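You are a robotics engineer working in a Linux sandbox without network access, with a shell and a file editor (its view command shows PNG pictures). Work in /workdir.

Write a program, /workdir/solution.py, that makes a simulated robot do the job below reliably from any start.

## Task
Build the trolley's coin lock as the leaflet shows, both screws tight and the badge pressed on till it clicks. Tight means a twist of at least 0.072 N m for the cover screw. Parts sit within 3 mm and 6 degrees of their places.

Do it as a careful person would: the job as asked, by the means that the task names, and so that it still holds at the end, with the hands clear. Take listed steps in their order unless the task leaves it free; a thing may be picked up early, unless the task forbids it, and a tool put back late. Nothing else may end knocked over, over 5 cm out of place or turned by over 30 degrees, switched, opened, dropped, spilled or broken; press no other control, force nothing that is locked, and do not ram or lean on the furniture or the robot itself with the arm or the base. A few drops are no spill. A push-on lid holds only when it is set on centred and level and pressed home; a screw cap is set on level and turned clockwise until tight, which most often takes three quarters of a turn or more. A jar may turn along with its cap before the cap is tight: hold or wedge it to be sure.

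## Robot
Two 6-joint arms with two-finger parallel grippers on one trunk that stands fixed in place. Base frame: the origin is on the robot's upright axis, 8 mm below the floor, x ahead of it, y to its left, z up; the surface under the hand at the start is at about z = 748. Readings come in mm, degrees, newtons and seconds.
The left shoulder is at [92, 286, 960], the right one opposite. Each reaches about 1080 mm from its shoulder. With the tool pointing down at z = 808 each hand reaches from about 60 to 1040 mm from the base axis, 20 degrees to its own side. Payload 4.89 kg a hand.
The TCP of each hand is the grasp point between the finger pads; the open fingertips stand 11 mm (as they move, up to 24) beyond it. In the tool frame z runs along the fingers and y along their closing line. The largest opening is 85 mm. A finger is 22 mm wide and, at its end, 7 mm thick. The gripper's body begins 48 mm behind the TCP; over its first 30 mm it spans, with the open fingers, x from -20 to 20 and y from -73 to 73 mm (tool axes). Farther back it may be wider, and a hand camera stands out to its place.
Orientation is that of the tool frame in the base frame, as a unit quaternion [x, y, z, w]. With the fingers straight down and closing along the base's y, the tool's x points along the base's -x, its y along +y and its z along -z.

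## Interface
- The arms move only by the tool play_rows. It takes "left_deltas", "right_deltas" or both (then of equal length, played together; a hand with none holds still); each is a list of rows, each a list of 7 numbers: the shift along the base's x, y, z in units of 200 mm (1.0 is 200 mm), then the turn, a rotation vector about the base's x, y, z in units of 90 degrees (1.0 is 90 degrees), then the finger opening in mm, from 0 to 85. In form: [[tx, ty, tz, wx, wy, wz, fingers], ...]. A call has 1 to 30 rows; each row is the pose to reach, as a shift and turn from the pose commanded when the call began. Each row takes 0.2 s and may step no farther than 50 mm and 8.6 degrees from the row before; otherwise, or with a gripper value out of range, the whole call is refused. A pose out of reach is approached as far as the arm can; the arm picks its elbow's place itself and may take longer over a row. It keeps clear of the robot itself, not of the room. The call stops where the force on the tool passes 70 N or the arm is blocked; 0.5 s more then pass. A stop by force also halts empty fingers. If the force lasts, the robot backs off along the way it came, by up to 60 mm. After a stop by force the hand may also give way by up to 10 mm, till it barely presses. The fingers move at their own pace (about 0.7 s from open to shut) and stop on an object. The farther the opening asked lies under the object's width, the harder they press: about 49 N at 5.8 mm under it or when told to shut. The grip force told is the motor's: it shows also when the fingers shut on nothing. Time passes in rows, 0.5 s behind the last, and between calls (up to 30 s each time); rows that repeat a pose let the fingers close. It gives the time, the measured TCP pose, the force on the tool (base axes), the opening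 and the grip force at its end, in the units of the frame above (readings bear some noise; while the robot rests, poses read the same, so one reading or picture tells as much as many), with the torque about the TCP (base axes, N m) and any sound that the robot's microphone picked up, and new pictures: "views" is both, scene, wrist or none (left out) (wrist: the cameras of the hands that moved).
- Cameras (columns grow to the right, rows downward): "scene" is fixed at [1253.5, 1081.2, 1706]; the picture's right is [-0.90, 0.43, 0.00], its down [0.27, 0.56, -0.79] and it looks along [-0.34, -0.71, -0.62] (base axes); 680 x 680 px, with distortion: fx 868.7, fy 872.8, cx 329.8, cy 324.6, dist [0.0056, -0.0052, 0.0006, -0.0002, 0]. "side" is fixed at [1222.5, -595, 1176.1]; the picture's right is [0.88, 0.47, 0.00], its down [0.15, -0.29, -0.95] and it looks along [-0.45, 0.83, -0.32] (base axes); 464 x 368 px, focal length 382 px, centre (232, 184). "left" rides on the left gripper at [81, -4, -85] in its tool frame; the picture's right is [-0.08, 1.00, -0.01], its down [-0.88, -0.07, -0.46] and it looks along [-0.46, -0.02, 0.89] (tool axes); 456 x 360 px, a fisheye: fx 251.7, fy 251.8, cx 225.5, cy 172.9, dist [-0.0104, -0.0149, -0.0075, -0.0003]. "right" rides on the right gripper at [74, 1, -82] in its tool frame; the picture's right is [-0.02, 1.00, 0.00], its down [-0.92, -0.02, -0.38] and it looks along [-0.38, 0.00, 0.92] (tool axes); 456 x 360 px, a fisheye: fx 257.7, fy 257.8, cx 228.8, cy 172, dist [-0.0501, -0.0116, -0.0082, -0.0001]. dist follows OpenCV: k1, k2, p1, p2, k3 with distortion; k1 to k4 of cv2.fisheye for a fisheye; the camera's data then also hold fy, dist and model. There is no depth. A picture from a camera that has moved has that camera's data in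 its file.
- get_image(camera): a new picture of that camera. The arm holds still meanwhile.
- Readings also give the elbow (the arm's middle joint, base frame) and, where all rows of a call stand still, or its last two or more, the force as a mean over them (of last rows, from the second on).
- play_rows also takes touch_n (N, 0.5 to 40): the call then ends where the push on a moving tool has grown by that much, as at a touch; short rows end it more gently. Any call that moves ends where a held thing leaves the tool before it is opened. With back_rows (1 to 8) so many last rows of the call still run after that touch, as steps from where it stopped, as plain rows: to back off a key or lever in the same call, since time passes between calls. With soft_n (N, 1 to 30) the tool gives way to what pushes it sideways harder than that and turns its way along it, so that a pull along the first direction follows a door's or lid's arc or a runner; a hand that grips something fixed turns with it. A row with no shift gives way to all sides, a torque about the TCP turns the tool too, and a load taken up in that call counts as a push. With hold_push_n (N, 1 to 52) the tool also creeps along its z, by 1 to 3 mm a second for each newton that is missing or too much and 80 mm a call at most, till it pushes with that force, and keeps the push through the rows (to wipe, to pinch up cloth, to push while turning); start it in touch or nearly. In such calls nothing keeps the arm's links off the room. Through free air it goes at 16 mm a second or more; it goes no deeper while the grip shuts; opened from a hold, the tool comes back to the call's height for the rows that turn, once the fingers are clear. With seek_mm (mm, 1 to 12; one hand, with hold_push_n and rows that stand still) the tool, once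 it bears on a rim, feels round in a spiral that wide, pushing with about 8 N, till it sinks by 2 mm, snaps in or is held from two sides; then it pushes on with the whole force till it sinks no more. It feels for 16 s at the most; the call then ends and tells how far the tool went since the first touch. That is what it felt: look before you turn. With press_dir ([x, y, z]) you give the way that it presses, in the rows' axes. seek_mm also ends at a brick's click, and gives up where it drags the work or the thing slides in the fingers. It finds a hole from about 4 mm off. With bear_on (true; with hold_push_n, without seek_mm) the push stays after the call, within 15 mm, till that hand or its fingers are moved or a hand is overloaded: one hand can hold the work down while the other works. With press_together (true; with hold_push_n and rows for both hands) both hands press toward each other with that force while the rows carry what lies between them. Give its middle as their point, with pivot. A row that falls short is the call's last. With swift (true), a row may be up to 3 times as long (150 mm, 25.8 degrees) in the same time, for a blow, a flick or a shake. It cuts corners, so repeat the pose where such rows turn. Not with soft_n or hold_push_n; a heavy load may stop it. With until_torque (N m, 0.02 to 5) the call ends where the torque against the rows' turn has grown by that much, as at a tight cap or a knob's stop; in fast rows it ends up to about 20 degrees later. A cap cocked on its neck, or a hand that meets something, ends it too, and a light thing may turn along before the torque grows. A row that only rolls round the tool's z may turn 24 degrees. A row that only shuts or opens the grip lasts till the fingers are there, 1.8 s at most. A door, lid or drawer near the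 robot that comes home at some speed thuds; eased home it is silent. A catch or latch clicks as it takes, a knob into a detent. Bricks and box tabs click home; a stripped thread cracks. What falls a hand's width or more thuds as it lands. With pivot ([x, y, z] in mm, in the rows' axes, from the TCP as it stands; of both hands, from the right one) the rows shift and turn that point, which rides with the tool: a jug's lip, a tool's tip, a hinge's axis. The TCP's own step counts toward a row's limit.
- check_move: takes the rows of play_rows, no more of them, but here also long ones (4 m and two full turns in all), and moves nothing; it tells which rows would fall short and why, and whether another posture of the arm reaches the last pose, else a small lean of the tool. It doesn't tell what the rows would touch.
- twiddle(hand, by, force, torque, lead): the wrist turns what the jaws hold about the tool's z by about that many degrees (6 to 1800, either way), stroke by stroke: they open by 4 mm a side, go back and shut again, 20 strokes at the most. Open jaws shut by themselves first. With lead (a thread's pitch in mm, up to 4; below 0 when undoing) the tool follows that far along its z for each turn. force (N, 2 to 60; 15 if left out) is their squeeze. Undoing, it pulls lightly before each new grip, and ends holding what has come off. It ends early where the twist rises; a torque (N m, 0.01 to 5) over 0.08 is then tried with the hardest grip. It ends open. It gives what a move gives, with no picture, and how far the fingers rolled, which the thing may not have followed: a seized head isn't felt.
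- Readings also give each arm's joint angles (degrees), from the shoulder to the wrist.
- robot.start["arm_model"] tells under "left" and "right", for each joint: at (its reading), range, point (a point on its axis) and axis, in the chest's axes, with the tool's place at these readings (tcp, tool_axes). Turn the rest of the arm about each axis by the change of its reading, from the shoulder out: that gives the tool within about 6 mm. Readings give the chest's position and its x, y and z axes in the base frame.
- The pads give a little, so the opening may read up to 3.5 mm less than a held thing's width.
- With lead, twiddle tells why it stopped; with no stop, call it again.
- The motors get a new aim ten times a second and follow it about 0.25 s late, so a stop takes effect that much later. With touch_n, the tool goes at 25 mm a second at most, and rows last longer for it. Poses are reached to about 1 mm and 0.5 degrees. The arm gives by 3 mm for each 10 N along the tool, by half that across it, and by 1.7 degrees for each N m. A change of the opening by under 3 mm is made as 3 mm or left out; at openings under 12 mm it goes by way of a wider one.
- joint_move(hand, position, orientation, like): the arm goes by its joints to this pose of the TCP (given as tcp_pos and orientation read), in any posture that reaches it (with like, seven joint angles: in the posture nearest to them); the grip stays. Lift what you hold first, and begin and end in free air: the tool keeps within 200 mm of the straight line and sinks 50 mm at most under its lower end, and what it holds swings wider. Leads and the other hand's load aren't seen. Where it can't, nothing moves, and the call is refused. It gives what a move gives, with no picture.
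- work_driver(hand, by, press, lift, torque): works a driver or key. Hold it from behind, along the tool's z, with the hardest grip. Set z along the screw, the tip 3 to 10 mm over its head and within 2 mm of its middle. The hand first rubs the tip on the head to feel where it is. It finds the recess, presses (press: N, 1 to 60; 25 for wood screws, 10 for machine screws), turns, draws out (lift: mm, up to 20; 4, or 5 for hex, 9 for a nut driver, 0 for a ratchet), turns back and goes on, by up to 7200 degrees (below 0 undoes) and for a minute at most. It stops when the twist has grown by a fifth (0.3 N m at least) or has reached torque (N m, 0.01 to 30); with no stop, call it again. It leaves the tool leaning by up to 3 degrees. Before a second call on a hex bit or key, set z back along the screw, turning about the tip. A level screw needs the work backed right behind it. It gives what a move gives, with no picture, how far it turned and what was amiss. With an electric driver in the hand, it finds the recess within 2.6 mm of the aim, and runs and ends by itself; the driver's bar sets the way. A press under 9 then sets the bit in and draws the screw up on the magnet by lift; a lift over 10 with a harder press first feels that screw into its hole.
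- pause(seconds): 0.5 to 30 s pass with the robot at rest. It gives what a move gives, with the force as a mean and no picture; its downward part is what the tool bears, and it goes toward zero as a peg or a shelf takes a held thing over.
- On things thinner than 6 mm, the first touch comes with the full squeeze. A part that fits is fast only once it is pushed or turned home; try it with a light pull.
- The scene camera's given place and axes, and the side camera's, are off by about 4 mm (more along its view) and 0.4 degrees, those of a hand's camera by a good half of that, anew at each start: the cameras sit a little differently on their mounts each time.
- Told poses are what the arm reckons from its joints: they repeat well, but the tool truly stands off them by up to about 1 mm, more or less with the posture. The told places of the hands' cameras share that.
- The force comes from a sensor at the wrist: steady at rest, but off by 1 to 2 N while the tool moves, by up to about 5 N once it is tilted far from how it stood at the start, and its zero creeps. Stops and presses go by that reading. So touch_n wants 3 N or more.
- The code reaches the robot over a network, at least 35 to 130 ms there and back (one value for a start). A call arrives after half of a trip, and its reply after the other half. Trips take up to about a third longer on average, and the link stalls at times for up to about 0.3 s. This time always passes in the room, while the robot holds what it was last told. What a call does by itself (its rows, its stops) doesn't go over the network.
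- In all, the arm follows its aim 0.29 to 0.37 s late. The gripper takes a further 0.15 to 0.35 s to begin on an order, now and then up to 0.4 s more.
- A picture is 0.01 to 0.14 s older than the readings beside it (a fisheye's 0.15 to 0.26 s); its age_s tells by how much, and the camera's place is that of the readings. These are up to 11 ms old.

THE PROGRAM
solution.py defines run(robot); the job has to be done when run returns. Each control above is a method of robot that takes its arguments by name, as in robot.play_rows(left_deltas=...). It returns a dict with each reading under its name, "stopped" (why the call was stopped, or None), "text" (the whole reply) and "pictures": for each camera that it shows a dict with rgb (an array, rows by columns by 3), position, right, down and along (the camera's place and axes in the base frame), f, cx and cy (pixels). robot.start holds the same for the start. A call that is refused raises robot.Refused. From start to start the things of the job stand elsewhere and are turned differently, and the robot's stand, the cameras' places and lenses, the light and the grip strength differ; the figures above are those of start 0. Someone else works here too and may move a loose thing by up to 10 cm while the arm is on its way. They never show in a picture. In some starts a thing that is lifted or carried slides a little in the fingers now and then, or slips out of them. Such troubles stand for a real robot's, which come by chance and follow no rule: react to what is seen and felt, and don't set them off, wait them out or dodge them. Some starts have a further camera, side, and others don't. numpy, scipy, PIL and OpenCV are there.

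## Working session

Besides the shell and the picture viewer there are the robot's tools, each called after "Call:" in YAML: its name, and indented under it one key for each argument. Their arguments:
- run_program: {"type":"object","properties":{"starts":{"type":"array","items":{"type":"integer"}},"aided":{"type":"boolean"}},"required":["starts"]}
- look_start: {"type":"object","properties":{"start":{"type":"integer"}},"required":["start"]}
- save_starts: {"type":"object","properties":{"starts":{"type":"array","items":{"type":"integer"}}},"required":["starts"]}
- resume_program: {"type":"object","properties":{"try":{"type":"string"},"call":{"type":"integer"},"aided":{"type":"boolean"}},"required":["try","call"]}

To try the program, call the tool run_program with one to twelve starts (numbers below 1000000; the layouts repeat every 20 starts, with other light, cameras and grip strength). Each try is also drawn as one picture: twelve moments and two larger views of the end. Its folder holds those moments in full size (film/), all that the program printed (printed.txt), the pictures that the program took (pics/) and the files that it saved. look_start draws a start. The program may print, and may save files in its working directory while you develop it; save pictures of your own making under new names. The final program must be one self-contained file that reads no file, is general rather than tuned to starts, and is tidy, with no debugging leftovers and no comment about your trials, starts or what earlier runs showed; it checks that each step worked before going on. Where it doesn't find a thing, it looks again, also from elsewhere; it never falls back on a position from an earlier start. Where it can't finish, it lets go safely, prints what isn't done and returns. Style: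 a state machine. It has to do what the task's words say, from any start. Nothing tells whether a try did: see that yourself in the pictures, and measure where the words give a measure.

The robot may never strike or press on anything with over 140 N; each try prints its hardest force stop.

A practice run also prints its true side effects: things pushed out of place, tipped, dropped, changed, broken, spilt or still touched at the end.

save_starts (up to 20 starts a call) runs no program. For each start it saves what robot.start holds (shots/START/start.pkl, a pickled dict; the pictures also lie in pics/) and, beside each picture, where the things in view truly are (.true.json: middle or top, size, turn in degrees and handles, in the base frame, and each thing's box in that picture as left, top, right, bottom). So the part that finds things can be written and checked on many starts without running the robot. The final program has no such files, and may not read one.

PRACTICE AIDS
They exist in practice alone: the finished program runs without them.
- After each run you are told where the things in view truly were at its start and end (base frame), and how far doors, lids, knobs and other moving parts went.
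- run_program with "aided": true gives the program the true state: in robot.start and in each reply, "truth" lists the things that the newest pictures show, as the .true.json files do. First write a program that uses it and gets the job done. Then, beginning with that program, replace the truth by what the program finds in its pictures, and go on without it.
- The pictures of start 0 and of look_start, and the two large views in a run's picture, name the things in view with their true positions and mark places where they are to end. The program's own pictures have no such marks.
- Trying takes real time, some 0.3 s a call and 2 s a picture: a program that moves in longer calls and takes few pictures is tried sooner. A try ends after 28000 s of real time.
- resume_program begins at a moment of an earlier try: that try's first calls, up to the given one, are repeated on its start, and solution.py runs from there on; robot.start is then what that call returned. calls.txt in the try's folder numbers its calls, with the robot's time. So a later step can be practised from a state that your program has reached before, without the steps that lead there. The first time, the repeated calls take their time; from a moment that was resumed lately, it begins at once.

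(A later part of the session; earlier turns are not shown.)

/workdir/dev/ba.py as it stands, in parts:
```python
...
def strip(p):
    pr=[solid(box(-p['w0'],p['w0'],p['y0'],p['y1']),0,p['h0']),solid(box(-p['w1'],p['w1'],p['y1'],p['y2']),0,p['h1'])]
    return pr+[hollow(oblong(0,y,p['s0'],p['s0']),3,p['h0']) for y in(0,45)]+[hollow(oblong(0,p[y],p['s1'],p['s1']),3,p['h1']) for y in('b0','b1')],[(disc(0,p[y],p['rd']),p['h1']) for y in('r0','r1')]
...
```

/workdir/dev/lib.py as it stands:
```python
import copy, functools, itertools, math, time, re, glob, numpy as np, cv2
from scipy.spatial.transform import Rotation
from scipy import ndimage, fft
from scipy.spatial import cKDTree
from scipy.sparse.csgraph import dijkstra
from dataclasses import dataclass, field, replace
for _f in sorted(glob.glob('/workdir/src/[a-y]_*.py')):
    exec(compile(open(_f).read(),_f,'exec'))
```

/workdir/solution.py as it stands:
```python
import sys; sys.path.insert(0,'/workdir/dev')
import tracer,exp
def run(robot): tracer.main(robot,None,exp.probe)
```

```bash
cd /workdir && cat src/m_job.py dev/tracer.py dev/world.py dev/cache.py dev/show.py dev/exp.py
```

```text
# ---------------------------------------------------------------------------
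# The job, as a state machine: each state does one thing and returns the next
# ---------------------------------------------------------------------------


class Job:
    def __init__(self, robot):
        self.robot, self.hands = robot, Hands(robot)
        self.steps = list(STEPS)
        self.slack = [seat for kind, seat in STEPS if kind is COVER_SCREW]
        self.part = self.way = None
        self.plans = self.shifts = self.troubles = 0

    @property
    def bench(self):
        return self.hands.bench

    def run(self):
        state = self.survey
        while state:
            try:
                state = state()
            except (Trouble, self.robot.Refused) as trouble:
                print(f"Trouble: {trouble}")
                self.troubles += 1
                if isinstance(trouble, Slipped):
                    self.part.pose, self.hands.load = self.hands.arm.tool @ self.hands.in_hand, None
                state = self.recover if self.troubles < 4 else None

    def survey(self):
        self.hands.survey()
        return self.next_step

    def next_step(self):
        self.plans = self.shifts = self.troubles = 0
        return self.go_on

    def go_on(self):
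        if len(self.steps) == 1 and self.slack:
            return self.drive if self.hands.load else self.fetch_driver
        if self.hands.load:
            return self.stow_driver
        return self.plan if self.steps else self.press_badge

    def plan(self):
        """Picks the part for this step and a way to seat it, or else to shift it to a handier spot."""
        (kind, seat), bench, arms = self.steps[0], self.bench, self.hands.arms
        parts = [part for part in bench.loose(kind) if part.known]
        self.plans += 1
        if self.plans > 8:
            return self.finish
        if not parts:
            return self.seek_part
        direct = []
        for part in parts:
            ways = seatings(arms, kind, bench.housing @ seat, bench.obstacles(part))
            starts = [upright(part.pose, kind.holds[0].point) @ turn(z=angle) for angle in kind.turns]
            direct += [(way, part) for way in pickings(ways, starts, bench.obstacles(part))[:1]]
        self.way, self.part = min(direct, key=lambda entry: entry[0].cost, default=(None, parts[-1]))
        self.seating = True
        if self.way is None or self.way.cost > 25 + 10 * self.shifts:
            shifting = find_shifting(arms, kind, upright(self.part.pose), ways, bench.obstacles(self.part),
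                                     functools.partial(bench.is_free, self.part))
            if shifting:
                self.way, self.seating = shifting, False
        if self.way is None:
            raise Trouble(f"the {kind.name} can't be reached")
        return self.approach

    def seek_part(self):
        part = self.bench.loose(self.steps[0][0])[0]
        spot = np.r_[part.middle[:2], self.bench.table]
        self.hands.arm.opening = WIDEST
        self.bench.search([self.hands.look_at(spot, 260)], spot, 180)
        if not part.known:
            raise Trouble("lost")
        return self.plan

    def approach(self):
        """Looks at the part from above and from the hover, where it is then taken."""
        hands, part, way = self.hands, self.part, self.way
        planned = part.pose
        hands.use(way.arm)
        hands.arm.opening = way.opening
        first = hands.look_at(part.middle, like=way.start @ way.grasp)
        self.bench.review(first)
        if not part.known or not alike(planned, part.pose, part.kind):
            return self.plan
        hands.go(shift(z=HOVER) @ followed(way, part, planned).start @ way.grasp)
        second = hands.arm.look()
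        if not self.bench.confirm(part, [second]) or not self.bench.confirm(part, [first, second]):
            return self.plan
        hands.take(part, followed(way, part, planned))
        return self.seat if self.seating else self.set_down

    def set_down(self):
        hands, goal = self.hands, self.way.goal
        hands.measure_load(hands.arm.look())
        hands.go(shift(z=HOVER) @ goal @ inverse(hands.in_hand))
        hands.lower(goal, 4)
        hands.release()
        self.shifts += 1
        self.bench.review(hands.look_at(self.part.middle))
        return self.plan

    def seat(self):
        hands, bench, (kind, seat) = self.hands, self.bench, self.steps[0]
        angle = min(kind.turns, key=lambda a: abs(wrap(yaw_of(self.way.goal) - yaw_of(bench.housing @ seat) - a)))
        hands.go(shift(z=HOVER) @ self.way.goal @ inverse(hands.in_hand))
        view = hands.arm.look()
        hands.measure_load(view)
        bench.measure_housing([view], crates_for(kind.shape, view.tool @ hands.in_hand, 1))
        goal = bench.housing @ seat @ turn(z=angle)
        if hands.lower(goal, kind.entry) > 1.0:
            hands.arm.rest(3, hold_push_n=10, seek_mm=3)
            if (hands.arm.tool @ hands.in_hand)[2, 3] - goal[2, 3] > 1.5:
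                raise Trouble(f"the {kind.name} didn't go in")
        hands.release()
        return self.inspect

    def inspect(self):
        bench, part, (kind, seat) = self.bench, self.part, self.steps[0]
        view = self.hands.look_at(part.middle, 160)
        bench.measure_housing([view])
        guesses = [part.pose, bench.housing @ seat]
        part.pose = best_of([best_fit(kind.shape, guesses, [view], (2, 2, 1, 1, 1, 4), bench.things(part))], kind.name)
        part.seat = self.steps.pop(0)[1]
        return self.next_step

    def fetch_driver(self):
        hands, bench = self.hands, self.bench
        self.part = driver = bench.driver
        bench.measure_housing([hands.look_at(bench.housing[:3, 3])])
        heads = [carry(bench.housing @ seat, [0, 0, 33]) for seat in self.slack]
        planned = driver.pose
        self.way = way = driver_pickings(hands.arms, upright(planned, SCREWDRIVER.holds[0].point), heads, bench.obstacles(driver))[0]
        hands.use(way.arm)
        hands.arm.opening = way.opening
        first = hands.look_at(carry(driver.pose, way.hold.point), 230, like=way.start @ way.grasp)
        hands.go(shift(z=DRIVER_LIFT) @ way.start @ way.grasp)
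        if not bench.confirm(driver, [first, hands.arm.look()]):
            raise Trouble("the screwdriver isn't there")
        bench.socket = driver.pose
        hands.take(driver, followed(way, driver, planned), DRIVER_LIFT)
        hands.measure_load(hands.arm.look())
        return self.next_step

    def drive(self):
        hands, bench, arm = self.hands, self.bench, self.hands.arm
        head = carry(bench.housing @ self.slack[0], [0, 0, 33])
        goal = driver_over(arm, self.way.grasp, head, bench.obstacles())[1]
        hands.go(shift(z=DRIVER_HOVER) @ goal @ inverse(hands.in_hand))
        view = arm.look()
        hands.measure_load(view)
        arm.move(shift(z=5) @ goal @ inverse(hands.in_hand), step=6)
        hands.measure_load(arm.look())
        arm.call("work_driver", hand=arm.hand, by=7200, press=10, lift=4, torque=0.3)
        arm.aim = arm.tool
        hands.measure_load(arm.look())
        arm.move(shift(z=DRIVER_HOVER) @ goal @ inverse(hands.in_hand), step=12)
        arm.look()
        self.slack.pop(0)
        return self.next_step

    def stow_driver(self):
        hands, goal = self.hands, upright(self.bench.socket, (0, 0, 64))
        hands.go(shift(z=DRIVER_LIFT) @ goal @ inverse(hands.in_hand))
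        hands.measure_load(hands.arm.look())
        if hands.lower(goal, 64) > 3:
            hands.arm.rest(3, hold_push_n=10, seek_mm=4)
        hands.release()
        hands.rise()
        return self.next_step

    def press_badge(self):
        hands, arm = self.hands, self.hands.arm
        arm.grip(0)
        tool = level(*carry(self.part.pose, [0, 0, 11 + fingertip(0)]), yaw_of(self.bench.housing)) @ DOWN
        hands.go(shift(z=HOVER) @ tool)
        arm.move(shift(z=5) @ tool, step=12)
        arm.feel(shift(z=-5) @ tool)
        for force in (10, 20, 35, 52):
            arm.rest(8, hold_push_n=force)
            print(force, arm.tool[2, 3] - fingertip(0) - self.bench.housing[2, 3], arm.reading("force"))
        hands.rise()
        arm.opening = 60
        hands.look_at(self.part.middle, 160)
        return self.finish

    def recover(self):
        hands = self.hands
        if not hands.load:
            hands.arm.grip(self.way.opening)
        if hands.arm.tool[2, 3] < self.bench.table + 130:
            hands.rise()
        if hands.load and hands.load.kind is not SCREWDRIVER:
            return self.seat if self.seating else self.set_down
        return self.go_on

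    def finish(self):
        self.hands.park()


def alike(before, now, kind):
    return norm(carry(before, kind.shape.middle) - carry(now, kind.shape.middle)) < 4 and (
        kind.turns is ANY_WAY or abs(wrap(yaw_of(now) - yaw_of(before))) < 6)


def followed(way, part, planned):
    """The way, moved along with its part from the pose that it was planned for."""
    before, now = carry(planned, way.hold.point), carry(part.pose, way.hold.point)
    angle = 0 if part.kind.turns is ANY_WAY else wrap(yaw_of(part.pose) - yaw_of(planned))
    return replace(way, start=level(*now, angle) @ shift(*-before) @ way.start)


def run(robot):
    Job(robot).run()
"""runs the production job with logging: trace.txt (detail), log.pkl (pictures), fits.pkl"""
import lib,pickle,os,time,traceback,builtins
from lib import *
np.set_printoptions(suppress=True,precision=1,linewidth=200)
F=None; LOG=[]; FITS=[]; N=[0]; LAST={}; T0=time.time()
def tr(*a): print(*a,file=F,flush=True)
def f1(v): return '('+','.join(f'{x:.1f}'.replace('-0.0','0').replace('0.0','0') if abs(x)<.05 else f'{x:.1f}' for x in v)+')'
def d6(e): return f1(e[:3,3])+(f1(rotation_of(e)) if norm(rotation_of(e))>1 else '')
SKIP=r'(time_s|left_|right_|chest|taken|hardest press|stops so far|(left|right) joints allow|stopped in row.*as much as was asked|mean force|.*sank and bears again)'
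JOB=None; WAT={}
def watch():
    h=JOB and JOB.hands
    if not h or not h.load or 'truth' not in LAST: WAT.clear(); return
    T=shift(*LAST[h.arm.hand+'_tcp_pos']); T[:3,:3]=Rotation.from_quat(LAST[h.arm.hand+'_orientation']).as_matrix(); k=h.load.kind
    c=[t for t in LAST['truth'] if t['name'] in(k.name,'electric cross '+k.name)]
    if not c: return
    t=min(c,key=lambda t:norm(t['centre']-T[:3,3])); p=carry(inverse(T),t['centre']); ti=t.get('tilt',0)
    if 'p' not in WAT: WAT.update(p=p,t=ti)
    elif norm(p-WAT['p'])>2.2 or abs(ti-WAT['t'])>2: tr('  SLID',N[0],f1(p-WAT['p']),'tilt',WAT['t'],ti); WAT.update(p=p,t=ti)
class Rec:
    def __init__(s,r): s.r=r; s.start=r.start; s.Refused=r.Refused; LAST.update(r.start)
    def __getattr__(s,n):
        if n.startswith('__'): raise AttributeError(n)
        f=getattr(s.r,n)
        def g(**k):
            N[0]+=1; r=f(**k); LAST.update(r)
            for l in r['text'].split('\n'):
                if not re.match(SKIP,l): tr('    >',l.split('; the commanded')[0][:330])
            watch()
            if n=='get_image':
                p=r['pictures'][k['camera']]; LOG.append(dict(tag=LAST.get('tag'),call=N[0],cam=k['camera'],pic=p,read={a:b for a,b in LAST.items() if a not in('pictures','arm_model','text')}))
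            return r
        return g
def wrapm(cls,name,fn):
    old=getattr(cls,name); setattr(cls,name,functools.wraps(old)(lambda s,*a,**k:fn(old,s,*a,**k)))
_fit=lib.fit; SUP=[]
def fit2(shape,guess,views,spread,reaches=(4,3,2,1.5),blinds=()):
    r=_fit(shape,guess,views,spread,reaches,blinds)
    if len(reaches)>2: SUP.append(r)
    return r
lib.fit=fit2
def name(sh): return next((k for k,v in vars(lib).items() if v is sh),None)
def rec(sh,T,views,what): FITS.extend(dict(view=v.idx,cam=v.pose,shape=name(sh),pose=T,what=what) for v in views)
def tru(kind,T,frame):
    m=carry(T,kind.shape.middle); c=[t for t in LAST.get('truth',[]) if t['name']==kind.name or t['name']=='electric cross '+kind.name]
    if not c: return ''
    t=min(c,key=lambda t:norm(t['centre']-m)); return 'true'+f1((t['centre']-m)@frame[:3,:3])+f"y{wrap(t['yaw']-90-yaw_of(T),180):.0f}t{t.get('tilt')}"
def look(old,s): v=old(s); v.idx=len(LOG)-1; return v
wrapm(Arm,'look',look)
def mh(old,s,views,*a):
    H=s.housing; r=old(s,views,*a); (SUP[-1][1]<.55 or norm((H-s.housing)[:3,3])>.7) and tr(f'  #{views[-1].idx} housing {SUP[-1][1]:.2f}',d6(inverse(H)@s.housing)); rec(HOUSING,s.housing,views,'housing'); return r
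wrapm(Bench,'measure_housing',mh)
def cf(old,s,part,views,*a):
    P=part.pose; r=old(s,part,views,*a)
    if part is JOB.part or not r: (not r or SUP[-1][1]<.55) and tr(f'  #{views[-1].idx} confirm {part.kind.name} {SUP[-1][1]:.2f}','' if r else 'GONE',d6(inverse(P)@SUP[-1][0])); rec(part.kind.shape,SUP[-1][0],views[-1:],'confirm')
    return r
wrapm(Bench,'confirm',cf)
def se(old,s,views,*a):
    u=[p for p in s.loose() if not p.known]; r=old(s,views,*a); tr('  search',*[f'{p.kind.name.split()[-1]}'+(f'{p.middle[:2].round().astype(int)}{yaw_of(p.pose):.0f}/{tilt_of(p.pose):.0f}' if p.known else ' MISSING') for p in u])
    for p in u:
        if p.known: rec(p.kind.shape,p.pose,views[-1:],'search')
    return r
wrapm(Bench,'search',se)
def ml(old,s,view):
    P=s.in_hand; k=len(SUP); sh=s.load.kind.shape
    try: return old(s,view)
    finally:
        tr(f'  #{view.idx} load w{view.width:.1f}',*[f'{su:.2f}'+f1(T[:3,3]-P[:3,3])+f1(rotation_of(T@inverse(P))) for T,su in SUP[k:] if su>SUP[k][1]+.1 or T is SUP[k][0]],tru(s.load.kind,view.tool@P,view.tool)); rec(sh,view.tool@s.in_hand,[view],'load')
wrapm(Hands,'measure_load',ml)
def tk(old,s,part,way,*a):
    tr(f'  take {way.arm.hand} cost {way.cost:.0f} stance',way.arm.linkage.stance(way.start@way.grasp).round().astype(int),way.hold.point)
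    try: return old(s,part,way,*a)
    finally: tr(f'  w {s.arm.width:.1f}/{way.hold.width} F {s.arm.reading("finger_force")}',f1((inverse(s.in_hand@way.grasp))[:3,3]) if s.load else '')
wrapm(Hands,'take',tk)
def lo(old,s,goal,*a,**k):
    r=old(s,goal,*a,**k); LAST['goal']=goal; LAST['n']=N[0]; tr('  lower',d6(inverse(goal)@s.arm.tool@s.in_hand),'F',f1(s.arm.reading('force'))); return r
wrapm(Hands,'lower',lo)
def rl(old,s,*a,**k):
    if 'goal' in LAST and N[0]>LAST['n']: tr('  release',d6(inverse(LAST['goal'])@s.arm.tool@s.in_hand),'F',f1(s.arm.reading('force')))
    return old(s,*a,**k)
wrapm(Hands,'release',rl)
class P(pickle.Pickler):
    def persistent_id(s,o):
        if isinstance(o,Rec): return 'robot'
        if isinstance(o,(Kind,Shape)): return name(o)
        if isinstance(o,dict) and 'time_s' in o: return 'readings'
def state(old,s,*a):
    n=old.__name__; k=s.steps[0][0].name if s.steps else ''; LAST['tag']=f'{n} {k}'
    if n not in('next_step','go_on','approach','seat','inspect'): tr(f'{n} {k} call {N[0]} t {LAST["time_s"]:.0f}')
    if n in('next_step','recover','drive'):
        with open(f'state{N[0]}.pkl','wb') as f: P(f).dump((s,n))
    part=s.part; seat=s.steps[0][1] if s.steps else None
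    try: return old(s,*a)
    except Exception as e: tr('  TROUBLE',e); raise
    finally:
        if n=='inspect': tr(f'  #{len(LOG)-1} seated {SUP[-1][1]:.2f}',d6(inverse(s.bench.housing@seat)@part.pose),tru(part.kind,s.bench.housing@seat,s.bench.housing)); FITS.append(dict(FITS[-1],shape=name(part.kind.shape),pose=part.pose,what='inspect'))
import inspect as _i
for n,f in list(vars(Job).items()):
    if _i.isfunction(f) and n not in('__init__','run') and not n.startswith('_'): wrapm(Job,n,state)
def main(robot,resume=None,body=None):
    global F,JOB
    F=open('trace.txt','w'); R=Rec(robot)
    try:
        if resume:
            rd=dict(robot.start)
            class U(pickle.Unpickler):
                def persistent_load(s,k): return R if k=='robot' else rd if k=='readings' else getattr(lib,k)
            JOB,n=U(open(resume,'rb')).load(); JOB.survey=getattr(JOB,n); N[0]=int(re.findall(r'state(\d+)',resume)[0])
        else: JOB=Job(R)
        body(JOB) if body else JOB.run()
    finally:
        pickle.dump(LOG,open('log.pkl','wb')); pickle.dump(FITS,open('fits.pkl','wb')); tr(f'END calls {N[0]} pics {len(LOG)} t {LAST["time_s"]:.0f} real {time.time()-T0:.0f}')
from ba import *
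def things(s):
    th=truth(s); z=min(t['foot_top_z'][0] for t in th if t['name']=='pawl'); o=(s+20)%40; t2=truth(o); z2=min(t['foot_top_z'][0] for t in t2 if t['name']=='pawl')
    out=[]
    for t in th+[{**t,'centre':[*t['centre'][:2],t['centre'][2]+z-z2]} for t in t2]:
        if not any(t['name']==u['name'] and np.hypot(*(np.array(t['centre'])-u['centre'])[:2])<25 for u in out): out.append(t)
    return out,z
SH={'chain anchor':ANCHOR,'locking slide':SLIDE,'pawl':PAWL,'guide plate':PLATE,'coin drawer':DRAWER,'lock cover':COVER,'coin badge':BADGE,'pawl buffer':BUFFER,'cover screw':SCREW}
def world(s):
    th,z=things(s); W=dict(z=z,parts=[],cartons=[])
    sc=sorted([t for t in th if t['name'] in('cover screw','pawl buffer')],key=lambda t:t['centre'][1]); d=np.array(sc[-1]['centre'])-sc[0]['centre']; yaw=np.degrees(np.arctan2(d[1],d[0]))-90
    W['strip']=level(*sc[0]['centre'][:2],z,yaw); W['housing']=W['strip']@shift(-110,-110,60)
    for t in th:
        n=t['name']; c=t['centre']
        if n in SH:
            sh=SH[n]; W['parts'].append((n,sh,level(*c[:2],z+(3 if sh in(SCREW,BUFFER) else 0),t['yaw']-90)@shift(-sh.middle[0],-sh.middle[1])))
        if n=='electric cross screwdriver': W['driver']=level(*c[:2],z,yaw)
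        if n=='leaflet':
            w=max(t['size'][:2]); W['leaflet']=(level(*c[:2],z,wrap(t['yaw']-90,180))@shift(0.22*w),w); W['lt']=t
        if n=='stock carton': W['cartons'].append((level(*c[:2],z,t['yaw']),t['size']))
    return W
def crates_of(W):
    z=W['z']; C={'table':[crate(shift(z=z),(250,-1200,-100),(1500,1200,0))]}
    L,w=W['leaflet']; C['leaflet']=[crate(L@turn(y=-30),(-8,-w/2,0),(2,w/2,.73*w)),crate(L,(-.45*w,-w/2,0),(4,w/2,4))]
    D=W['driver']; C['block']=[crate(D,(-35,-53,0),(35,137,70)),crate(D,(-17,68,0),(17,102,196))]; C['driver']=[crate(D,(-22,-22,70),(22,22,226))]
    H=W['housing']; C['rig']=[crate(H,(-62.4,-33.4,-60),(62.4,33.4,0)),crate(H,(-20,-114,-60),(20,114,-11)),crate(H,(-42,-114,-60),(42,114,-54))]
    C['strip']=[crate(W['strip'],(-15,-20,0),(15,63,17)),crate(W['strip'],(-15,63,0),(15,155,8))]
    C['cartons']=[crate(T,(-a/2,-b/2,0),(a/2,b/2,h)) for T,(a,b,h) in W['cartons']]
    for i,(n,sh,T) in enumerate(W['parts']): C[i]=[crate(T,sh.low,sh.high)]
    return C
def flat(C,without=()): return [c for k,v in C.items() if k not in without for c in v]
def links(s):
    st=start(s); return {h:Linkage(st['arm_model'][h],np.array(st['chest position'])) for h in('left','right')}
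def rundir(s): return sorted(glob.glob(f'/workdir/runs/01[2-4]_start{40+s%20}'))
def fullworld(s):
    global things
    d=rundir(s)
    if not d: return world(s%20)
    th=[t for L in pickle.load(open(d[-1]+'/world.pkl','rb'))['truth'].values() for t in L]; z=min(t['foot_top_z'][0] for t in th if t['name']=='pawl')
    old=things; things=lambda s:(th,z); W=world(0); things=old; return W
class FakeArm:
    def __init__(s,h,k): s.hand,s.linkage=h,k; s.mount=shift(80,0,-85)
    def balls(s,o): return gripper_balls(o,s.mount[:3,3])
def prism_crates(sh,T,above=-1e9): return [crate(T,[*o.min(0),lo],[*o.max(0),hi]) for o,lo,hi,add in sh.prisms if add and hi>above]
def dataset():
    for d in sorted(glob.glob('/workdir/runs/01[2-4]_start*/world.pkl'),key=lambda d:d.split('start')[1]):
        s=int(d.split('start')[1].split('/')[0]); yield s
def load(s): return pickle.load(open(rundir(s)[-1]+'/log.pkl','rb')),fullworld(s)
def toolof(l,h=None):
    r=l['read']; h=h or l['cam']; T=shift(*r[h+'_tcp_pos']); T[:3,:3]=Rotation.from_quat(r[h+'_orientation']).as_matrix(); return T
def viewof(l,corr=np.eye(4),blind=True):
    if l['cam'] not in('left','right'): return View(l['pic'])
    T=toolof(l); w=min(85,max(0,l['read'][l['cam']+'_grip_width'])); v=View(l['pic'],corr,[crate(T,*e) for e in gripper_crates(w)] if blind else []); v.tool=T; v.width=w; v.key=l['cam']; return v
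def calviews(s):
    "all views of a dataset start, calibrated"
    import os
    L,W=load(s); f=f'/workdir/tmp/corr{s}.pkl'
    if not os.path.exists(f):
        C={}
        for h,k in(('left',3),('right',10)):
            c,su=camera_shift([viewof(l) for l in L[k:k+3]]); C[h]=(c@camera_turn(HOUSING,shift(1,1,-3)@W['housing'],[viewof(l,c) for l in L[k:k+7]]),su)
        pickle.dump(C,open(f,'wb'))
    C=pickle.load(open(f,'rb')); V=[]
    for l in L:
        v=viewof(l,C[l['cam']][0] if l['cam'] in C else np.eye(4)); v.tag=l['tag']; v.key=l['cam']; v.truth=l['read'].get('truth'); V.append(v)
    return V,W,C
def runlog(name):
    d=sorted(glob.glob(f'/workdir/runs/*{name}'))[-1]; return pickle.load(open(d+'/log.pkl','rb'))
def surveyviews(name):
    "calibrated survey views of a traced run"
    L=runlog(name); V={}; C={}
    for h,k in(('left',2),('right',9)):
        C[h]=camera_shift([viewof(l) for l in L[k:k+3]])[0]; V[h]=[viewof(l,C[h]) for l in L[k:k+7]]
    H=find_housing(V['left']+V['right'])
    for h in V:
        C[h]=C[h]@camera_turn(HOUSING,H,V[h])
        for v in V[h]: v.pose=v.told@C[h]
    return V['left']+V['right'],H,C,L
def jobstate(name,n=None):
    import lib
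    d=sorted(glob.glob(f'/workdir/runs/*{name}'))[-1]; fs=sorted(glob.glob(d+'/state*.pkl'),key=lambda f:int(re.findall(r'state(\d+)',f)[0]))
    f=[f for f in fs if n is None or int(re.findall(r'state(\d+)',f)[0])<=n][-1]
    class U(pickle.Unpickler):
        def persistent_load(s,k): return None if k=='robot' else {} if k=='readings' else getattr(lib,k)
    return U(open(f,'rb')).load()[0]
def episodes(names):
    "per grasp: dict(kind shape name, views: first, second, reference, later load views) from traced runs"
    import lib
    for name in names:
        d=sorted(glob.glob(f'/workdir/runs/*{name}'))[-1]; L=runlog(name); FI=pickle.load(open(d+'/fits.pkl','rb')); j=jobstate(name); C={a.hand:a.correction for a in j.hands.arms}
        for f in FI:
            i=f['view']
            if f['what']=='load' and L[i-1]['tag'].split()[0] in('approach','fetch_driver'):
                vs=[viewof(l,C[l['cam']]) for l in L[i-3:i+1]]
                for v,l in zip(vs,L[i-3:i+1]): v.truth=l['read'].get('truth')
                yield dict(run=name,idx=i,shape=f['shape'],views=vs,in_hand=inverse(vs[-1].tool)@f['pose'],bench=j.bench)
"cache of calibrated survey views for all logged starts: get(s)->(V,H,C)"
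import sys,os; sys.path.insert(0,'/workdir/dev')
from world import *
def starts():
    out={}
    for d in sorted(glob.glob('/workdir/runs/*/log.pkl')):
        n=int(d.split('/')[-2][:3]); s=int(d.split('start')[1].split('/')[0]); t=d.replace('log.pkl','trace.txt')
        if 12<=n<=14 or (n>14 and os.path.exists(t) and open(t).read().startswith('survey')): out.setdefault(s,d.split('/')[-2])
    return out
def get(s):
    name=starts()[s]; f=f'/workdir/tmp/sv{s}.pkl'
    if not os.path.exists(f):
        L=runlog(name); o=1 if int(name[:3])<=14 else 0; C={}; V={}
        for h,k in(('left',2+o),('right',9+o)):
            C[h]=camera_shift([viewof(l) for l in L[k:k+3]])[0]; V[h]=[viewof(l,C[h]) for l in L[k:k+7]]
        H=find_housing(V['left']+V['right'])
        for h in V: C[h]=C[h]@camera_turn(HOUSING,H,V[h])
        L=L[2+o:16+o]; H=fit(HOUSING,H,[viewof(l,C[l['cam']]) for l in L],LEVEL)[0]
        pickle.dump((L,H,C),open(f,'wb'))
    L,H,C=pickle.load(open(f,'rb')); return [viewof(l,C[l['cam']]) for l in L],H,C
def trueworld(s,H):
    W=fullworld(s); dz=H[2,3]-60-W['z']; up=shift(z=dz); W['z']+=dz
    for k in('strip','housing','driver'): W[k]=up@W[k]
    W['parts']=[(n,sh,up@T) for n,sh,T in W['parts']]; W['leaflet']=(up@W['leaflet'][0],W['leaflet'][1]); W['cartons']=[(up@T,z) for T,z in W['cartons']]
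    return W
"show.py run idx[:half] ... -> tmp/a.png ; idx alone = overlay of fits, idxf = full picture"
import sys; sys.path.insert(0,'/workdir/dev')
from world import *
import lib
d=sorted(glob.glob(f'/workdir/runs/*{sys.argv[1]}'))[-1]; L=pickle.load(open(d+'/log.pkl','rb')); FI=pickle.load(open(d+'/fits.pkl','rb')); ims=[]; px=330
for a in sys.argv[2:]:
    m=re.match(r'(\d+)([fhn]?):?(\d*)',a); i=int(m[1]); v=viewof(L[i]); fs=[f for f in FI if f['view']==i]
    v.rgb=(255*(v.rgb/255.)**.7).astype(np.uint8)
    if m[2]=='f' or not fs: im=cv2.resize(v.rgb,(px,px*v.rgb.shape[0]//v.rgb.shape[1]),interpolation=cv2.INTER_AREA)
    else:
        f=[f for f in fs if (f['what']=='housing')==(m[2]=='h')] or fs; f=f[-1]; v.pose=f['cam']; sh=getattr(lib,f['shape'])
        im=overlay(v,[] if m[2]=='n' else [(sh,f['pose'])],carry(f['pose'],sh.middle),float(m[3] or sh.radius*1.3+6),px=px)
    im=np.ascontiguousarray(im); cv2.putText(im,a,(3,14),0,.5,(255,255,0),1); ims.append(im)
save('/workdir/tmp/a.png',grid(ims,min(4,len(ims))))
import tracer
from tracer import *
def probe(j):
    a=j.hands.arms[0]; k=a.linkage; out=[]
    j.hands.arms[1].move(own_side(j.hands.arms[1],PARKING))
    D=[t for t in LAST['truth'] if t['name']=='electric cross screwdriver'][0]; top=np.r_[D['centre'][:2],D['foot_top_z'][1]]
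    o=np.r_[unit(top[:2]-k.base[:2]),0]; ac=np.array([-o[1],o[0],0]); hd=np.degrees(np.arctan2(o[1],o[0]))
    def pose(s,u,h):
        want=top+s*o+u*ac+[0,0,h]; T=tool_poses([*(want+250*o-130*ac),hd,50*o[1],-50*o[0]])[0]
        for _ in range(12):
            c=k.solve(T)[2][0]; T=shift(*(want-(c[33]+(c[39]-c[33])*20/147)))@T
        return T
    a.move(shift(z=1150-a.aim[2,3])@a.aim); a.move(pose(0,0,200))
    for s,u in [(0,0),(0,-45),(0,-65),(0,-85),(-45,0),(-65,0),(-85,0),(-100,0),(-60,-60),(35,0),(35,-55),(-60,55),(0,127),(-50,127),(0,185)]:
        try:
            a.move(pose(s,u,130)); a.move(pose(s,u,85))
            for h in range(82,10,-4):
                a.play([pose(s,u,h)]); m=re.search('left (.*) leant',LAST['text']) ; st=LAST['stopped']
                if m or st: break
            print(s,u,h,m and m[1],st,LAST['left_joint angles'][1]+LAST['left_joint angles'][3]); out.append((a.tool,m and m[1]))
            a.move(pose(s,u,130))
        except Trouble as e: print(s,u,e); a.aim=a.tool
    pickle.dump(out,open('probe.pkl','wb'))
```

```bash
cd /workdir && cat > src/_head.py <<'E'
"""Builds the trolley's coin lock: seats its parts in the leaflet's order, tightens both screws and presses the badge on.

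Things are found by fitting their edges to the pictures of the hand cameras, and seated by touch.
The class Job at the end is the state machine; all that stands before it serves its states.
"""

import copy
import functools
import itertools
import math
from dataclasses import dataclass, field, replace

import cv2
import numpy as np
from scipy import fft, ndimage
from scipy.sparse.csgraph import dijkstra
from scipy.spatial import ConvexHull, cKDTree
from scipy.spatial.transform import Rotation
E
cat > dev/build.sh <<'E'
cd /workdir; python - <<'P'
import glob
open('solution.py','w').write('\n\n\n'.join(open(f).read().strip('\n') for f in ['src/_head.py']+sorted(glob.glob('src/[a-y]_*.py')))+'\n')
P
python -c "import solution" && wc -l solution.py
E
sed -i 's/from scipy.spatial import cKDTree/from scipy.spatial import cKDTree, ConvexHull/' dev/lib.py
sh dev/build.sh; cat tmp/t.py tmp/two.sh tmp/plan.py; sed -n 1,200p dev/ba.py | grep -n "^def" ; ls runs
```

```text
1572 solution.py
import sys; sys.path.insert(0,'/workdir/dev')
from world import *
import lib
np.set_printoptions(suppress=True,precision=1,linewidth=200,sign=' ',floatmode='fixed')
EP=list(episodes(['019_start45','023_start63','023_start64','023_start66']))
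for n in ['ANCHOR','SLIDE','BUFFER','PAWL','PLATE','DRAWER','COVER','SCREW','BADGE'][int(sys.argv[1])::2]:
    sh=getattr(lib,n); E=[e for e in EP if e['shape']==n]; print(n)
    for e in E:
        a,b,c,d=e['views']; P=e['in_hand']; out=[]
        F=level(*c.tool[:3,3],np.degrees(np.arctan2(c.tool[1,1],c.tool[0,1]))-90); G=inverse(c.tool)@F; Q=inverse(G)@P
        for v in (c,d):
            w=v.within(v.tool@G); U,s=best_fit(sh,[shift(z=-z)@Q for z in ((0,) if v is c else (0,2.5,5))],[w],(.15,.15,2,.3,2,2))
            out.append((np.r_[carry(U,sh.middle)-carry(Q,sh.middle),rotation_of(U@inverse(Q))],s))
        print('  ',e['run'][-2:],e['idx'],out[0][0],f'{out[0][1]:.2f} {out[1][1]:.2f}',out[1][0]-out[0][0])
export OMP_NUM_THREADS=1 OPENBLAS_NUM_THREADS=1; cd /workdir; python3 ${1:-tmp/t.py} 0 > tmp/o1 2>&1 & python3 ${1:-tmp/t.py} 1 > tmp/o2 2>&1; wait; cat tmp/o1 tmp/o2
import sys; sys.path.insert(0,'dev')
from world import *
def desc(w): 
    T=w.start@w.grasp; return f"{w.arm.hand[0].upper()}{w.cost:.0f}/l{norm(lean_of(T)):.0f}"
for s in map(int,sys.argv[1:]):
    W=fullworld(s)
    if 'leaflet' not in W: continue
    C=crates_of(W); H=W['housing']; C['housing']=prism_crates(HOUSING,H); arms=[FakeArm(h,k) for h,k in links(s).items()]; used=set(); out=[]; t=time.time()
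    for kind,seat in STEPS:
        i=next(i for i,p in enumerate(W['parts']) if p[0]==kind.name and i not in used); used.add(i); P=W['parts'][i][2]; cr=flat(C,[i])
        se=seatings(arms,kind,H@seat,cr); txt=''
        def free(T): return gaps_to(flat(C,[i,'table']),carry(T,kind.shape.points[::9])[None],0)[0]>18
        for k in range(3):
            d=pickings(se,[P@turn(z=a) for a in kind.turns],cr)
            if d and d[0].cost<25+10*k: txt+=desc(d[0]); break
            w=find_shifting(arms,kind,P,se,cr,free)
            if w is None: txt+='NONE'; break
            txt+=f"{desc(w)}s{wrap(yaw_of(w.start)-yaw_of(P)):.0f}>{np.round(w.goal[:2,3]-P[:2,3])}{wrap(yaw_of(w.goal)-yaw_of(w.start)):.0f}>"; P=w.goal
        if k: out.append(kind.name.split()[-1][:3]+':'+txt)
        C[i]=prism_crates(kind.shape,H@seat)
    print(s,*out,f'{time.time()-t:.0f}s')
5:def overlay(view,items,P,half,px=380,blinds=(),gain=1.0,found=False):
14:def bundle(make,par,free,groups,corr=None,spread=(3,3,3,.05,.05,3),camspread=(2,2,2,.3,.3,.3),reaches=(6,4,3,2,1.5,1.5),perview=0,verbose=True,**kw):
45:def views(L,idx,corr={},pre=''):
50:def housing(p):
63:def badge(p):
67:def slide(p): return [solid(oblong(0,0,p['l'],p['w']),0,p['h'])],[(oblong(p[k],0,p['ml'],p['mw']),p['h']) for k in('m0','m1')]
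69:def pawl(p): return [solid(disc(0,0,p['D']),0,p['h']),solid([[0,-p['w0']],[0,p['w0']],[p['x1'],p['w1']],[p['x2'],0],[p['x1'],-p['w1']]],0,p['h']),hollow(disc(0,0,p['d']),-1,p['h']+1)][:2]+[hollow(disc(0,0,p['d']),0,p['h'])],[]
71:def anchor(p): return [solid(oblong(0,0,p['l'],p['w']),0,p['h']),solid(box(p['n'],-5,-p['nw'],p['nw']),p['n0'],p['n1']),solid(disc(p['rx'],0,p['D']),p['r0'],p['r1']),hollow(disc(p['rx'],0,p['d']),p['r0'],p['r1'])],[]
73:def cover(p):
77:def drawer(p): return [solid(oblong(0,0,36,18),0,5),solid(box(p['x0'],p['x1'],-p['w'],p['w']),p['z0'],p['h']),hollow(disc(p['cx'],0,p['cd'],36),p['cz'],p['h'])],[]
79:def plate(p):
82:def rig(p):
87:def strip(p):
91:def leaflet(p): return [solid(box(-p['H'],0,-p['W'],p['W']),-1,0)],[]
92:def block(p): return [solid(box(-p['w'],p['w'],p['y0'],p['y1']),0,p['h'])],[]
93:def rounded(a,r,n=5):
95:def driver(p):
002_start18
004_start25
005_start25
006_start33
007_start25
008_start25
009_start25
010_start25
011_start41
012_start41
013_start40
013_start42
013_start43
013_start44
013_start45
013_start46
013_start47
013_start48
013_start49
013_start50
014_start51
014_start52
014_start53
014_start54
014_start55
014_start56
014_start57
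014_start58
014_start59
015_start42
016_start42
016_start45
017_start42
018_start42
019_start45
020_start45
021_start45
022_start45
023_start60
023_start61
023_start62
023_start63
023_start64
023_start66
024_start63
025_start64
026_start63
```

View /workdir/start0/pics/000_scene.png

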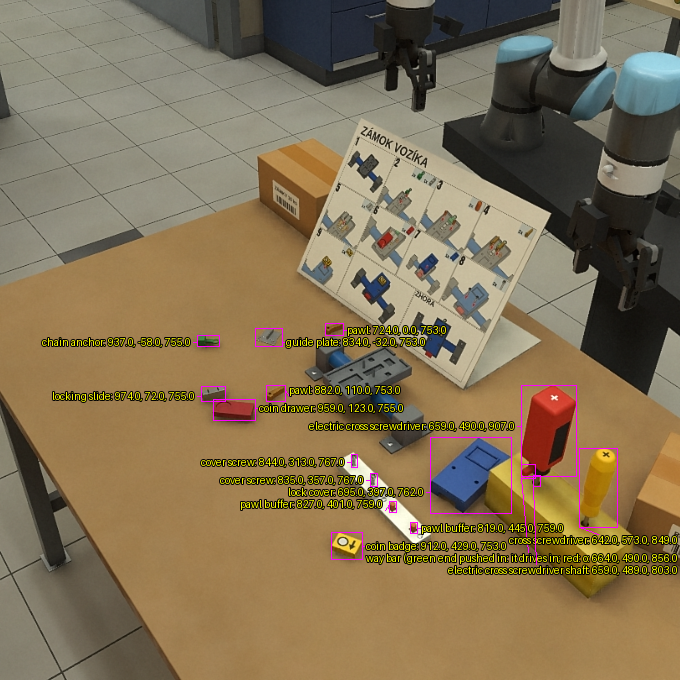

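```bash
cd /workdir && sed -n 1,13p dev/ba.py; cat dev/camlib.py | grep -n "^def"; cat runs/023_start63/trace.txt | cut -c1-170
```

```text
from lib import *
from camlib import save,grid,Cam,closeup,start,truth
import pickle
np.set_printoptions(suppress=True,precision=2,linewidth=200)
def overlay(view,items,P,half,px=380,blinds=(),gain=1.0,found=False):
    P=np.asarray(P,float); c=view.project(P); r=half*view.focal[0]/norm(P-view.eye); s=px/(2*r)
    M=np.array([[s,0,-(c[0]-r)*s],[0,s,-(c[1]-r)*s]])
    im=np.clip(cv2.warpAffine(view.rgb,M,(px,px),flags=cv2.INTER_CUBIC)*gain,0,255).astype(np.uint8)
    for sh,T in items:
        m=EdgeMatch(view,sh,T,1.5,blinds); uv=view.project(carry(T,m.points))*s+M[:,2]; e=m.errors(T)
        for p,w,ee in zip(uv,m.strength,e):
            cv2.circle(im,tuple(np.round(p*16).astype(int)),14,(0,255,0) if w>.5 and abs(ee)<.8 else (255,0,255),-1,cv2.LINE_AA,4)
    return im
42:def start(s): return pickle.load(open(f'/workdir/shots/{s}/start.pkl','rb'))
43:def truth(s):
48:def save(name,im): cv2.imwrite(name,np.ascontiguousarray(np.clip(im,0,255).astype(np.uint8)[...,::-1]) if im.ndim==3 else np.clip(im,0,255).astype(np.uint8))
49:def grid(ims,n):
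56:def closeup(c,P,half,px=300):
60:def gridded(c,o,yaw,xr,yr,res,step=10):
68:def gridded2(c,o,ex,ey,xr,yr,res,step=10,gam=.55):
survey chain anchor call 2 t 0
  search cover[650 248]6/0 drawer[1004  -12]-153/0 badge[977 345]-20/0 plate[ 799 -317]-15/0 anchor[ 988 -201]-18/0 slide[ 895 -157]150/0 pawl[ 790 -107]15/0 pawl[ 861 -2
plan chain anchor call 38 t 97
  take right cost 27 stance [ 995 -205  776  -18   -5  -17] (0, 0, 9)
  w 16.0/16 F 29.8 (0,0,0)
set_down chain anchor call 48 t 121
  #20 load w16.0 0.48(-0.1,-0.1,0)(0,0,0) true(-1.0,-0.1,-0.2)y-0t0
  lower (-0.1,0.3,-0.1) F (-0.7,0.3,2.6)
plan chain anchor call 56 t 133
  take right cost 0 stance [ 934 -205  778  -17    0    0] (0, 0, 11.5)
  w 16.0/16 F 45.5 (0.1,0,-0.3)
  SLID 66 (-0.4,-0.4,2.2) tilt 0 1
  #25 load w16.0 0.43(0.3,0,0)(0,0,0) 0.54(-1.5,0,2.6)(0,-5.6,1.0) true(-0.7,0.1,1.5)y-0t1
  lower (-0.1,0.1,1.6) F (0,0.4,0.6)
    > the right tool went since the first touch: [0.8, 0.7, 0.0]
  release (0.6,0.5,1.5) F (-0.9,-1.0,0.7)
  #26 housing 0.68 (-0.4,-0.2,1.0)
  #26 seated 0.78 (0.9,0.5,-2.6) true(1.3,0.6,-0.5)y-0t0
plan locking slide call 74 t 169
  #27 confirm locking slide 0.00 GONE (-1.7,2.1,0)
  search slide[ 989 -135]-29/0
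plan locking slide call 77 t 177
  take right cost 33 stance [ 987 -139  776   61   21  -11] (0, 0, 9)
  w 35.8/36 F 44.0 (-0.6,0,0.4)
set_down locking slide call 86 t 197
  #31 load w35.8 0.53(-0.1,-0.1,0)(0,0,0.1) 0.80(-3.2,-0.1,4.1)(-0.1,-1.1,0.2) true(-0.2,0,1.2)y-1t0
  lower (-0.1,-0.1,-0.1) F (-1.3,0.5,3.1)
plan locking slide call 94 t 210
  take right cost 0 stance [ 922 -156  779  -29    0    0] (-7, 0, 11.5)
  w 9.9/10 F 24.6 (-0.4,0,0.7)
  #36 load w9.9 0.56(0,0,0)(0,0,-0.1) 0.68(-2.6,0,3.6)(0,0.5,-0.1) true(-0.9,0.6,1.3)y-0t0
  lower (0.4,0,0.5) F (0,0,1.0)
  #37 housing 0.71 (0.5,-0.5,-0.3)
  #37 seated 0.92 (0.5,0.5,-1.1) true(0.4,1.0,0.3)y-0t0
plan pawl buffer call 111 t 241
  take left cost 0 stance [891 237 785   1   0   0] (0, 0, 13.5)
  w 8.0/8 F 46.0 (-0.1,0,0.3)
  #41 load w8.0 0.44(0.2,0,0)(0,0,0) 0.69(-3.9,-0.1,4.0)(0,-4.0,0) true(-0.4,0.1,0.3)y1t0
  lower (0.2,-0.3,4.8) F (-0.3,-0.5,1.8)
    > the left tool went since the first touch: [-1.4, -0.4, -4.4]
  release (-0.8,-0.1,0.2)(0.9,-0.5,0.3) F (1.3,-0.2,1.5)
  #42 seated 0.77 (-0.3,0.2,-0.6) true(0.1,1.0,0.3)y1t0
plan pawl buffer call 130 t 288
  take left cost 1 stance [891 282 784   0   0   0] (0, 0, 13.5)
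  w 8.0/8 F 45.9 (0.1,0,0)
  #46 load w8.0 0.44(0.2,0,0)(0,0,0) 0.67(-3.9,0,4.2)(0,-3.7,0) true(-0.2,0.4,-0.4)y1t0
  #46 housing 0.73 (-0.1,-0.2,0.8)
  lower (0.3,-0.1,-0.7) F (-0.1,0.2,1.9)
  #47 housing 0.70 (0.2,0.4,-0.6)
  #47 seated 0.78 (0.2,-0.2,-1.4) true(0.3,0.1,0.1)y1t0
plan pawl call 147 t 318
  take right cost 6 stance [ 864 -206  776   72   -6    2] (-12, 7, 8)
  w 35.8/36 F 16.7 (-0.1,0,0)
  #51 load w35.8 0.68(0.1,0,0)(0,0,-0.1) true(0.3,0.5,-0.9)y-0t0
  lower (-0.5,0.4,-0.5) F (-0.3,-0.8,2.3)
  #52 seated 0.87 (-0.4,-0.1,-1.5) true(-0.7,0.8,-0.3)y0t0
plan pawl call 165 t 356
  take right cost 0 stance [ 792 -115  775  105    0    0] (-12, -7, 8)
  w 35.8/36 F 16.4 (-0.3,0,0)
  #56 load w35.8 0.73(0.2,0.1,0)(0,0,0) true(0.5,0.4,0.2)y-0t0
  lower (-0.4,0.1,-0.3) F (-0.8,-0.3,2.5)
  #57 seated 0.90 (-0.2,0.2,-1.6) true(-0.2,0.8,-0.8)y0t0
plan guide plate call 182 t 385
  take right cost 0 stance [ 796 -317  775  -16    0    0] (-15, 0, 7)
  w 2.6/2 F 40.1 (0.9,0,0)
  #61 load w2.6 0.62(-0.2,0,0)(0,0,0.1) true(0.1,0.2,0)y-0t0
  #61 housing 0.65 (-0.6,0.6,0.4)
  lower (-0.3,0.5,0) F (-0.3,-0.3,2.5)
  #62 housing 0.73 (-0.2,-0.4,-0.7)
  #62 seated 0.86 (-0.5,0.4,2.6)(-0.5,1.8,0) true(-0.2,1.1,0.6)y-0t0
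plan coin drawer call 199 t 416
  take left cost 104 stance [ 983  -21  776 -177    2  -36] (-8, 0, 10)
  w 28.5/28 F 44.4 (0.6,0,-1.2)
set_down coin drawer call 210 t 445
  #66 load w28.5 0.27(0.1,-0.2,0)(0,0,-0.1) 0.89(4.1,-0.7,2.8)(0.2,2.1,-1.1) true(4.0,-0.9,2.9)y2t0
  SLID 212 (-0.2,0.6,-0.6) tilt 0 61
  SLID 213 (-0.7,-0.7,0.7) tilt 61 11
  SLID 214 (-0.2,-0.6,0) tilt 11 0
    > stopped in row 7 (left hand): the held thing left the tool
  SLID 215 (3.3,-4.8,12.2) tilt 0 8
  TROUBLE what the left hand held slipped out
recover coin drawer call 215 t 465
plan coin drawer call 217 t 469
seek_part coin drawer call 217 t 469
  search drawer[ 923 -121]-36/0
plan coin drawer call 219 t 471
  take right cost 13 stance [ 923 -122  770   53    5   -4] (9.7, 0, 10)
  w 60.8/61 F 44.2 (-0.4,0,-0.1)
set_down coin drawer call 230 t 500
  #71 load w60.8 0.75(-0.7,0,0)(-0.1,0,0.6) true(-0.4,0.9,0.1)y1t1
  lower (-0.4,0.6,-0.1) F (-1.0,-0.2,3.2)
plan coin drawer call 238 t 512
  take right cost 0 stance [ 884 -117  778  -36    0    0] (5, 0, 11.5)
  w 28.2/28 F 45.3 (0.6,0,0.1)
  #76 load w28.2 0.66(-0.2,-0.1,0)(0,0,0) true(-0.3,0.2,0.2)y-0t0
  lower (-0.8,0.6,4.9) F (0.2,-0.2,0.5)
    > the right tool went since the first touch: [1.0, -0.7, -4.7]
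  release (0.3,0,0) F (1.2,0.4,-0.1)
  #77 housing 0.55 (-0.1,0.4,-0.3)
  #77 seated 0.88 (0.4,-0.3,0.1) true(0.7,-0.2,0.7)y0t0
plan lock cover call 256 t 550
  take left cost 0 stance [649 248 772   6   0   0] (0, 0, 17)
  w 57.9/58 F 44.7 (-0.1,0,-0.8)
  #81 load w57.9 0.68(-0.1,0,0)(0,0,0.4) true(-0.5,0.9,-0.5)y-0t0
  #81 housing 0.61 (-1.4,-0.5,0.1)
  lower (0.9,-0.2,2.2) F (1.2,1.1,-0.2)
    > the left tool went since the first touch: [0.6, 0.1, -0.4]
  release (2.1,0.2,-0.7) F (-0.8,2.1,4.2)
  #82 housing 0.00 (0,0,0)
  #82 seated 0.89 (1.2,0.3,0.4) true(1.9,0.9,0.5)y0t0
plan cover screw call 275 t 608
  take left cost 0 stance [892 147 801   0   0   0] (0, 0, 31.5)
  w 9.0/8.7 F 31.6 (-0.3,0,1.1)
  #86 load w9.0 0.62(-0.3,0,0)(0,0,0) 0.82(-4.0,0,4.0)(0.1,-1.0,0) true(-0.7,0.7,-0.1)y2t1
  #86 housing 0.85 (1.7,0.1,0)
  lower (0.2,-0.5,24.8)(0.2,0.2,-1.0) F (0.3,0.7,2.1)
    > the left tool went since the first touch: [-2.3, 0.9, -25.6]
  SLID 289 (0.4,-0.8,-2.4) tilt 1 1
  release (-1.7,0.2,-0.9)(-0.1,-0.2,-1.1) F (-0.3,0.5,2.3)
  #87 seated 0.69 (0.8,-0.3,-1.0) true(-0.3,0.2,0.4)y11t0
plan cover screw call 293 t 650
  take left cost 0 stance [892 192 801   1   0   0] (0, 0, 31.5)
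  w 9.3/8.7 F 29.6 (0.1,0,0.1)
  #91 load w9.3 0.59(-0.3,0,0)(0,0,0) true(-0.8,1.3,-0.4)y1t1
  lower (-0.6,-0.4,-0.8) F (-0.3,0.4,1.3)
  #92 seated 0.63 (-0.1,-1.1,-1.0) true(-0.4,0,0.4)y1t0
fetch_driver coin badge call 310 t 682
  take left cost 0 stance [741 352 938   1   0   0] (0, 0, 185)
  w 44.8/45 F 44.9 (-0.9,0,-0.2)
  #97 load w44.8 0.64(0.3,-0.1,0)(0.1,-0.1,-0.1) true(-0.2,0.2,-44.8)y0t1
drive coin badge call 322 t 704
  #98 load w44.8 0.72(-0.1,-0.1,0)(0.1,0,0.1) true(-0.6,0.5,-43.3)y-0t1
  #99 load w44.8 0.70(0.1,0,0)(-0.1,0,-0.3) true(-0.7,0.4,-43.8)y0t1
    > heard: click
    > turned: 0.0
    > stopped: the twist has grown
  #100 load w44.5 0.69(0.1,-0.1,0)(0,0,0) true(-1.2,0.6,-43.5)y-0t1
drive coin badge call 330 t 736
  #102 load w44.5 0.68(-0.3,0,0)(0,0,0.2) true(-1.9,0.9,-41.2)y-0t0
  #103 load w44.5 0.71(0.1,0,0)(0,0,0) true(-1.6,1.2,-41.4)y-0t0
    > heard: click
    > turned: 0.0
    > stopped: the twist has grown
  #104 load w44.2 0.67(0,-0.1,0)(0,-0.1,0.1) true(-2.5,0.8,-39.7)y-0t1
stow_driver coin badge call 338 t 766
  #106 load w44.2 0.69(0.1,0,0)(0,0,-0.1) true(-1.6,0.9,-41.5)y-0t0
  lower (0.9,0.2,1.7) F (-0.3,0.5,-1.7)
plan coin badge call 346 t 789
  take left cost 5 stance [975 346 775 -19  -1  -3] (0, 0, 8.5)
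  w 33.9/34 F 44.7 (0.6,0,-0.1)
  #110 load w33.9 0.91(-0.4,0,0)(0,0,0) true(0.1,0.1,-0.4)y0t0
  lower (-0.3,-0.1,1.7) F (-0.2,-0.3,1.4)
    > the left tool went since the first touch: [-0.8, -0.2, 0.3]
  TROUBLE the coin badge didn't go in
recover coin badge call 360 t 821
  #111 load w33.9 0.90(-0.1,0.2,0)(0,0,0) true(0.3,0.3,-1.2)y0t0
  lower (0.1,0.4,1.4) F (0.4,-0.1,1.4)
    > the left tool went since the first touch: [-0.8, -0.3, 0.3]
  TROUBLE the coin badge didn't go in
recover coin badge call 366 t 836
  #112 load w33.9 0.90(0,-0.1,0)(0,0,-0.1) true(0.7,0.1,-0.4)y-0t0
  lower (-0.2,0,1.6) F (0,0.2,1.3)
    > the left tool went since the first touch: [0.7, 0.6, 0.2]
  TROUBLE the coin badge didn't go in
recover coin badge call 372 t 852
  #113 load w33.9 0.90(-0.2,0.2,0)(0,0,0) true(0.4,0.9,-0.6)y0t0
  lower (0.6,0.3,1.2) F (0.4,0.4,1.4)
    > the left tool went since the first touch: [-1.1, -0.8, 0.3]
  release (-0.1,-0.1,1.3)(0.3,-1.2,0.4) F (1.5,1.4,1.3)
  #114 seated 0.95 (-0.2,-0.3,1.2) true(-0.1,-0.2,1.5)y0t0
press_badge  call 382 t 873
    > heard: snap
finish  call 393 t 894
END calls 394 pics 116 t 900 real 855
```

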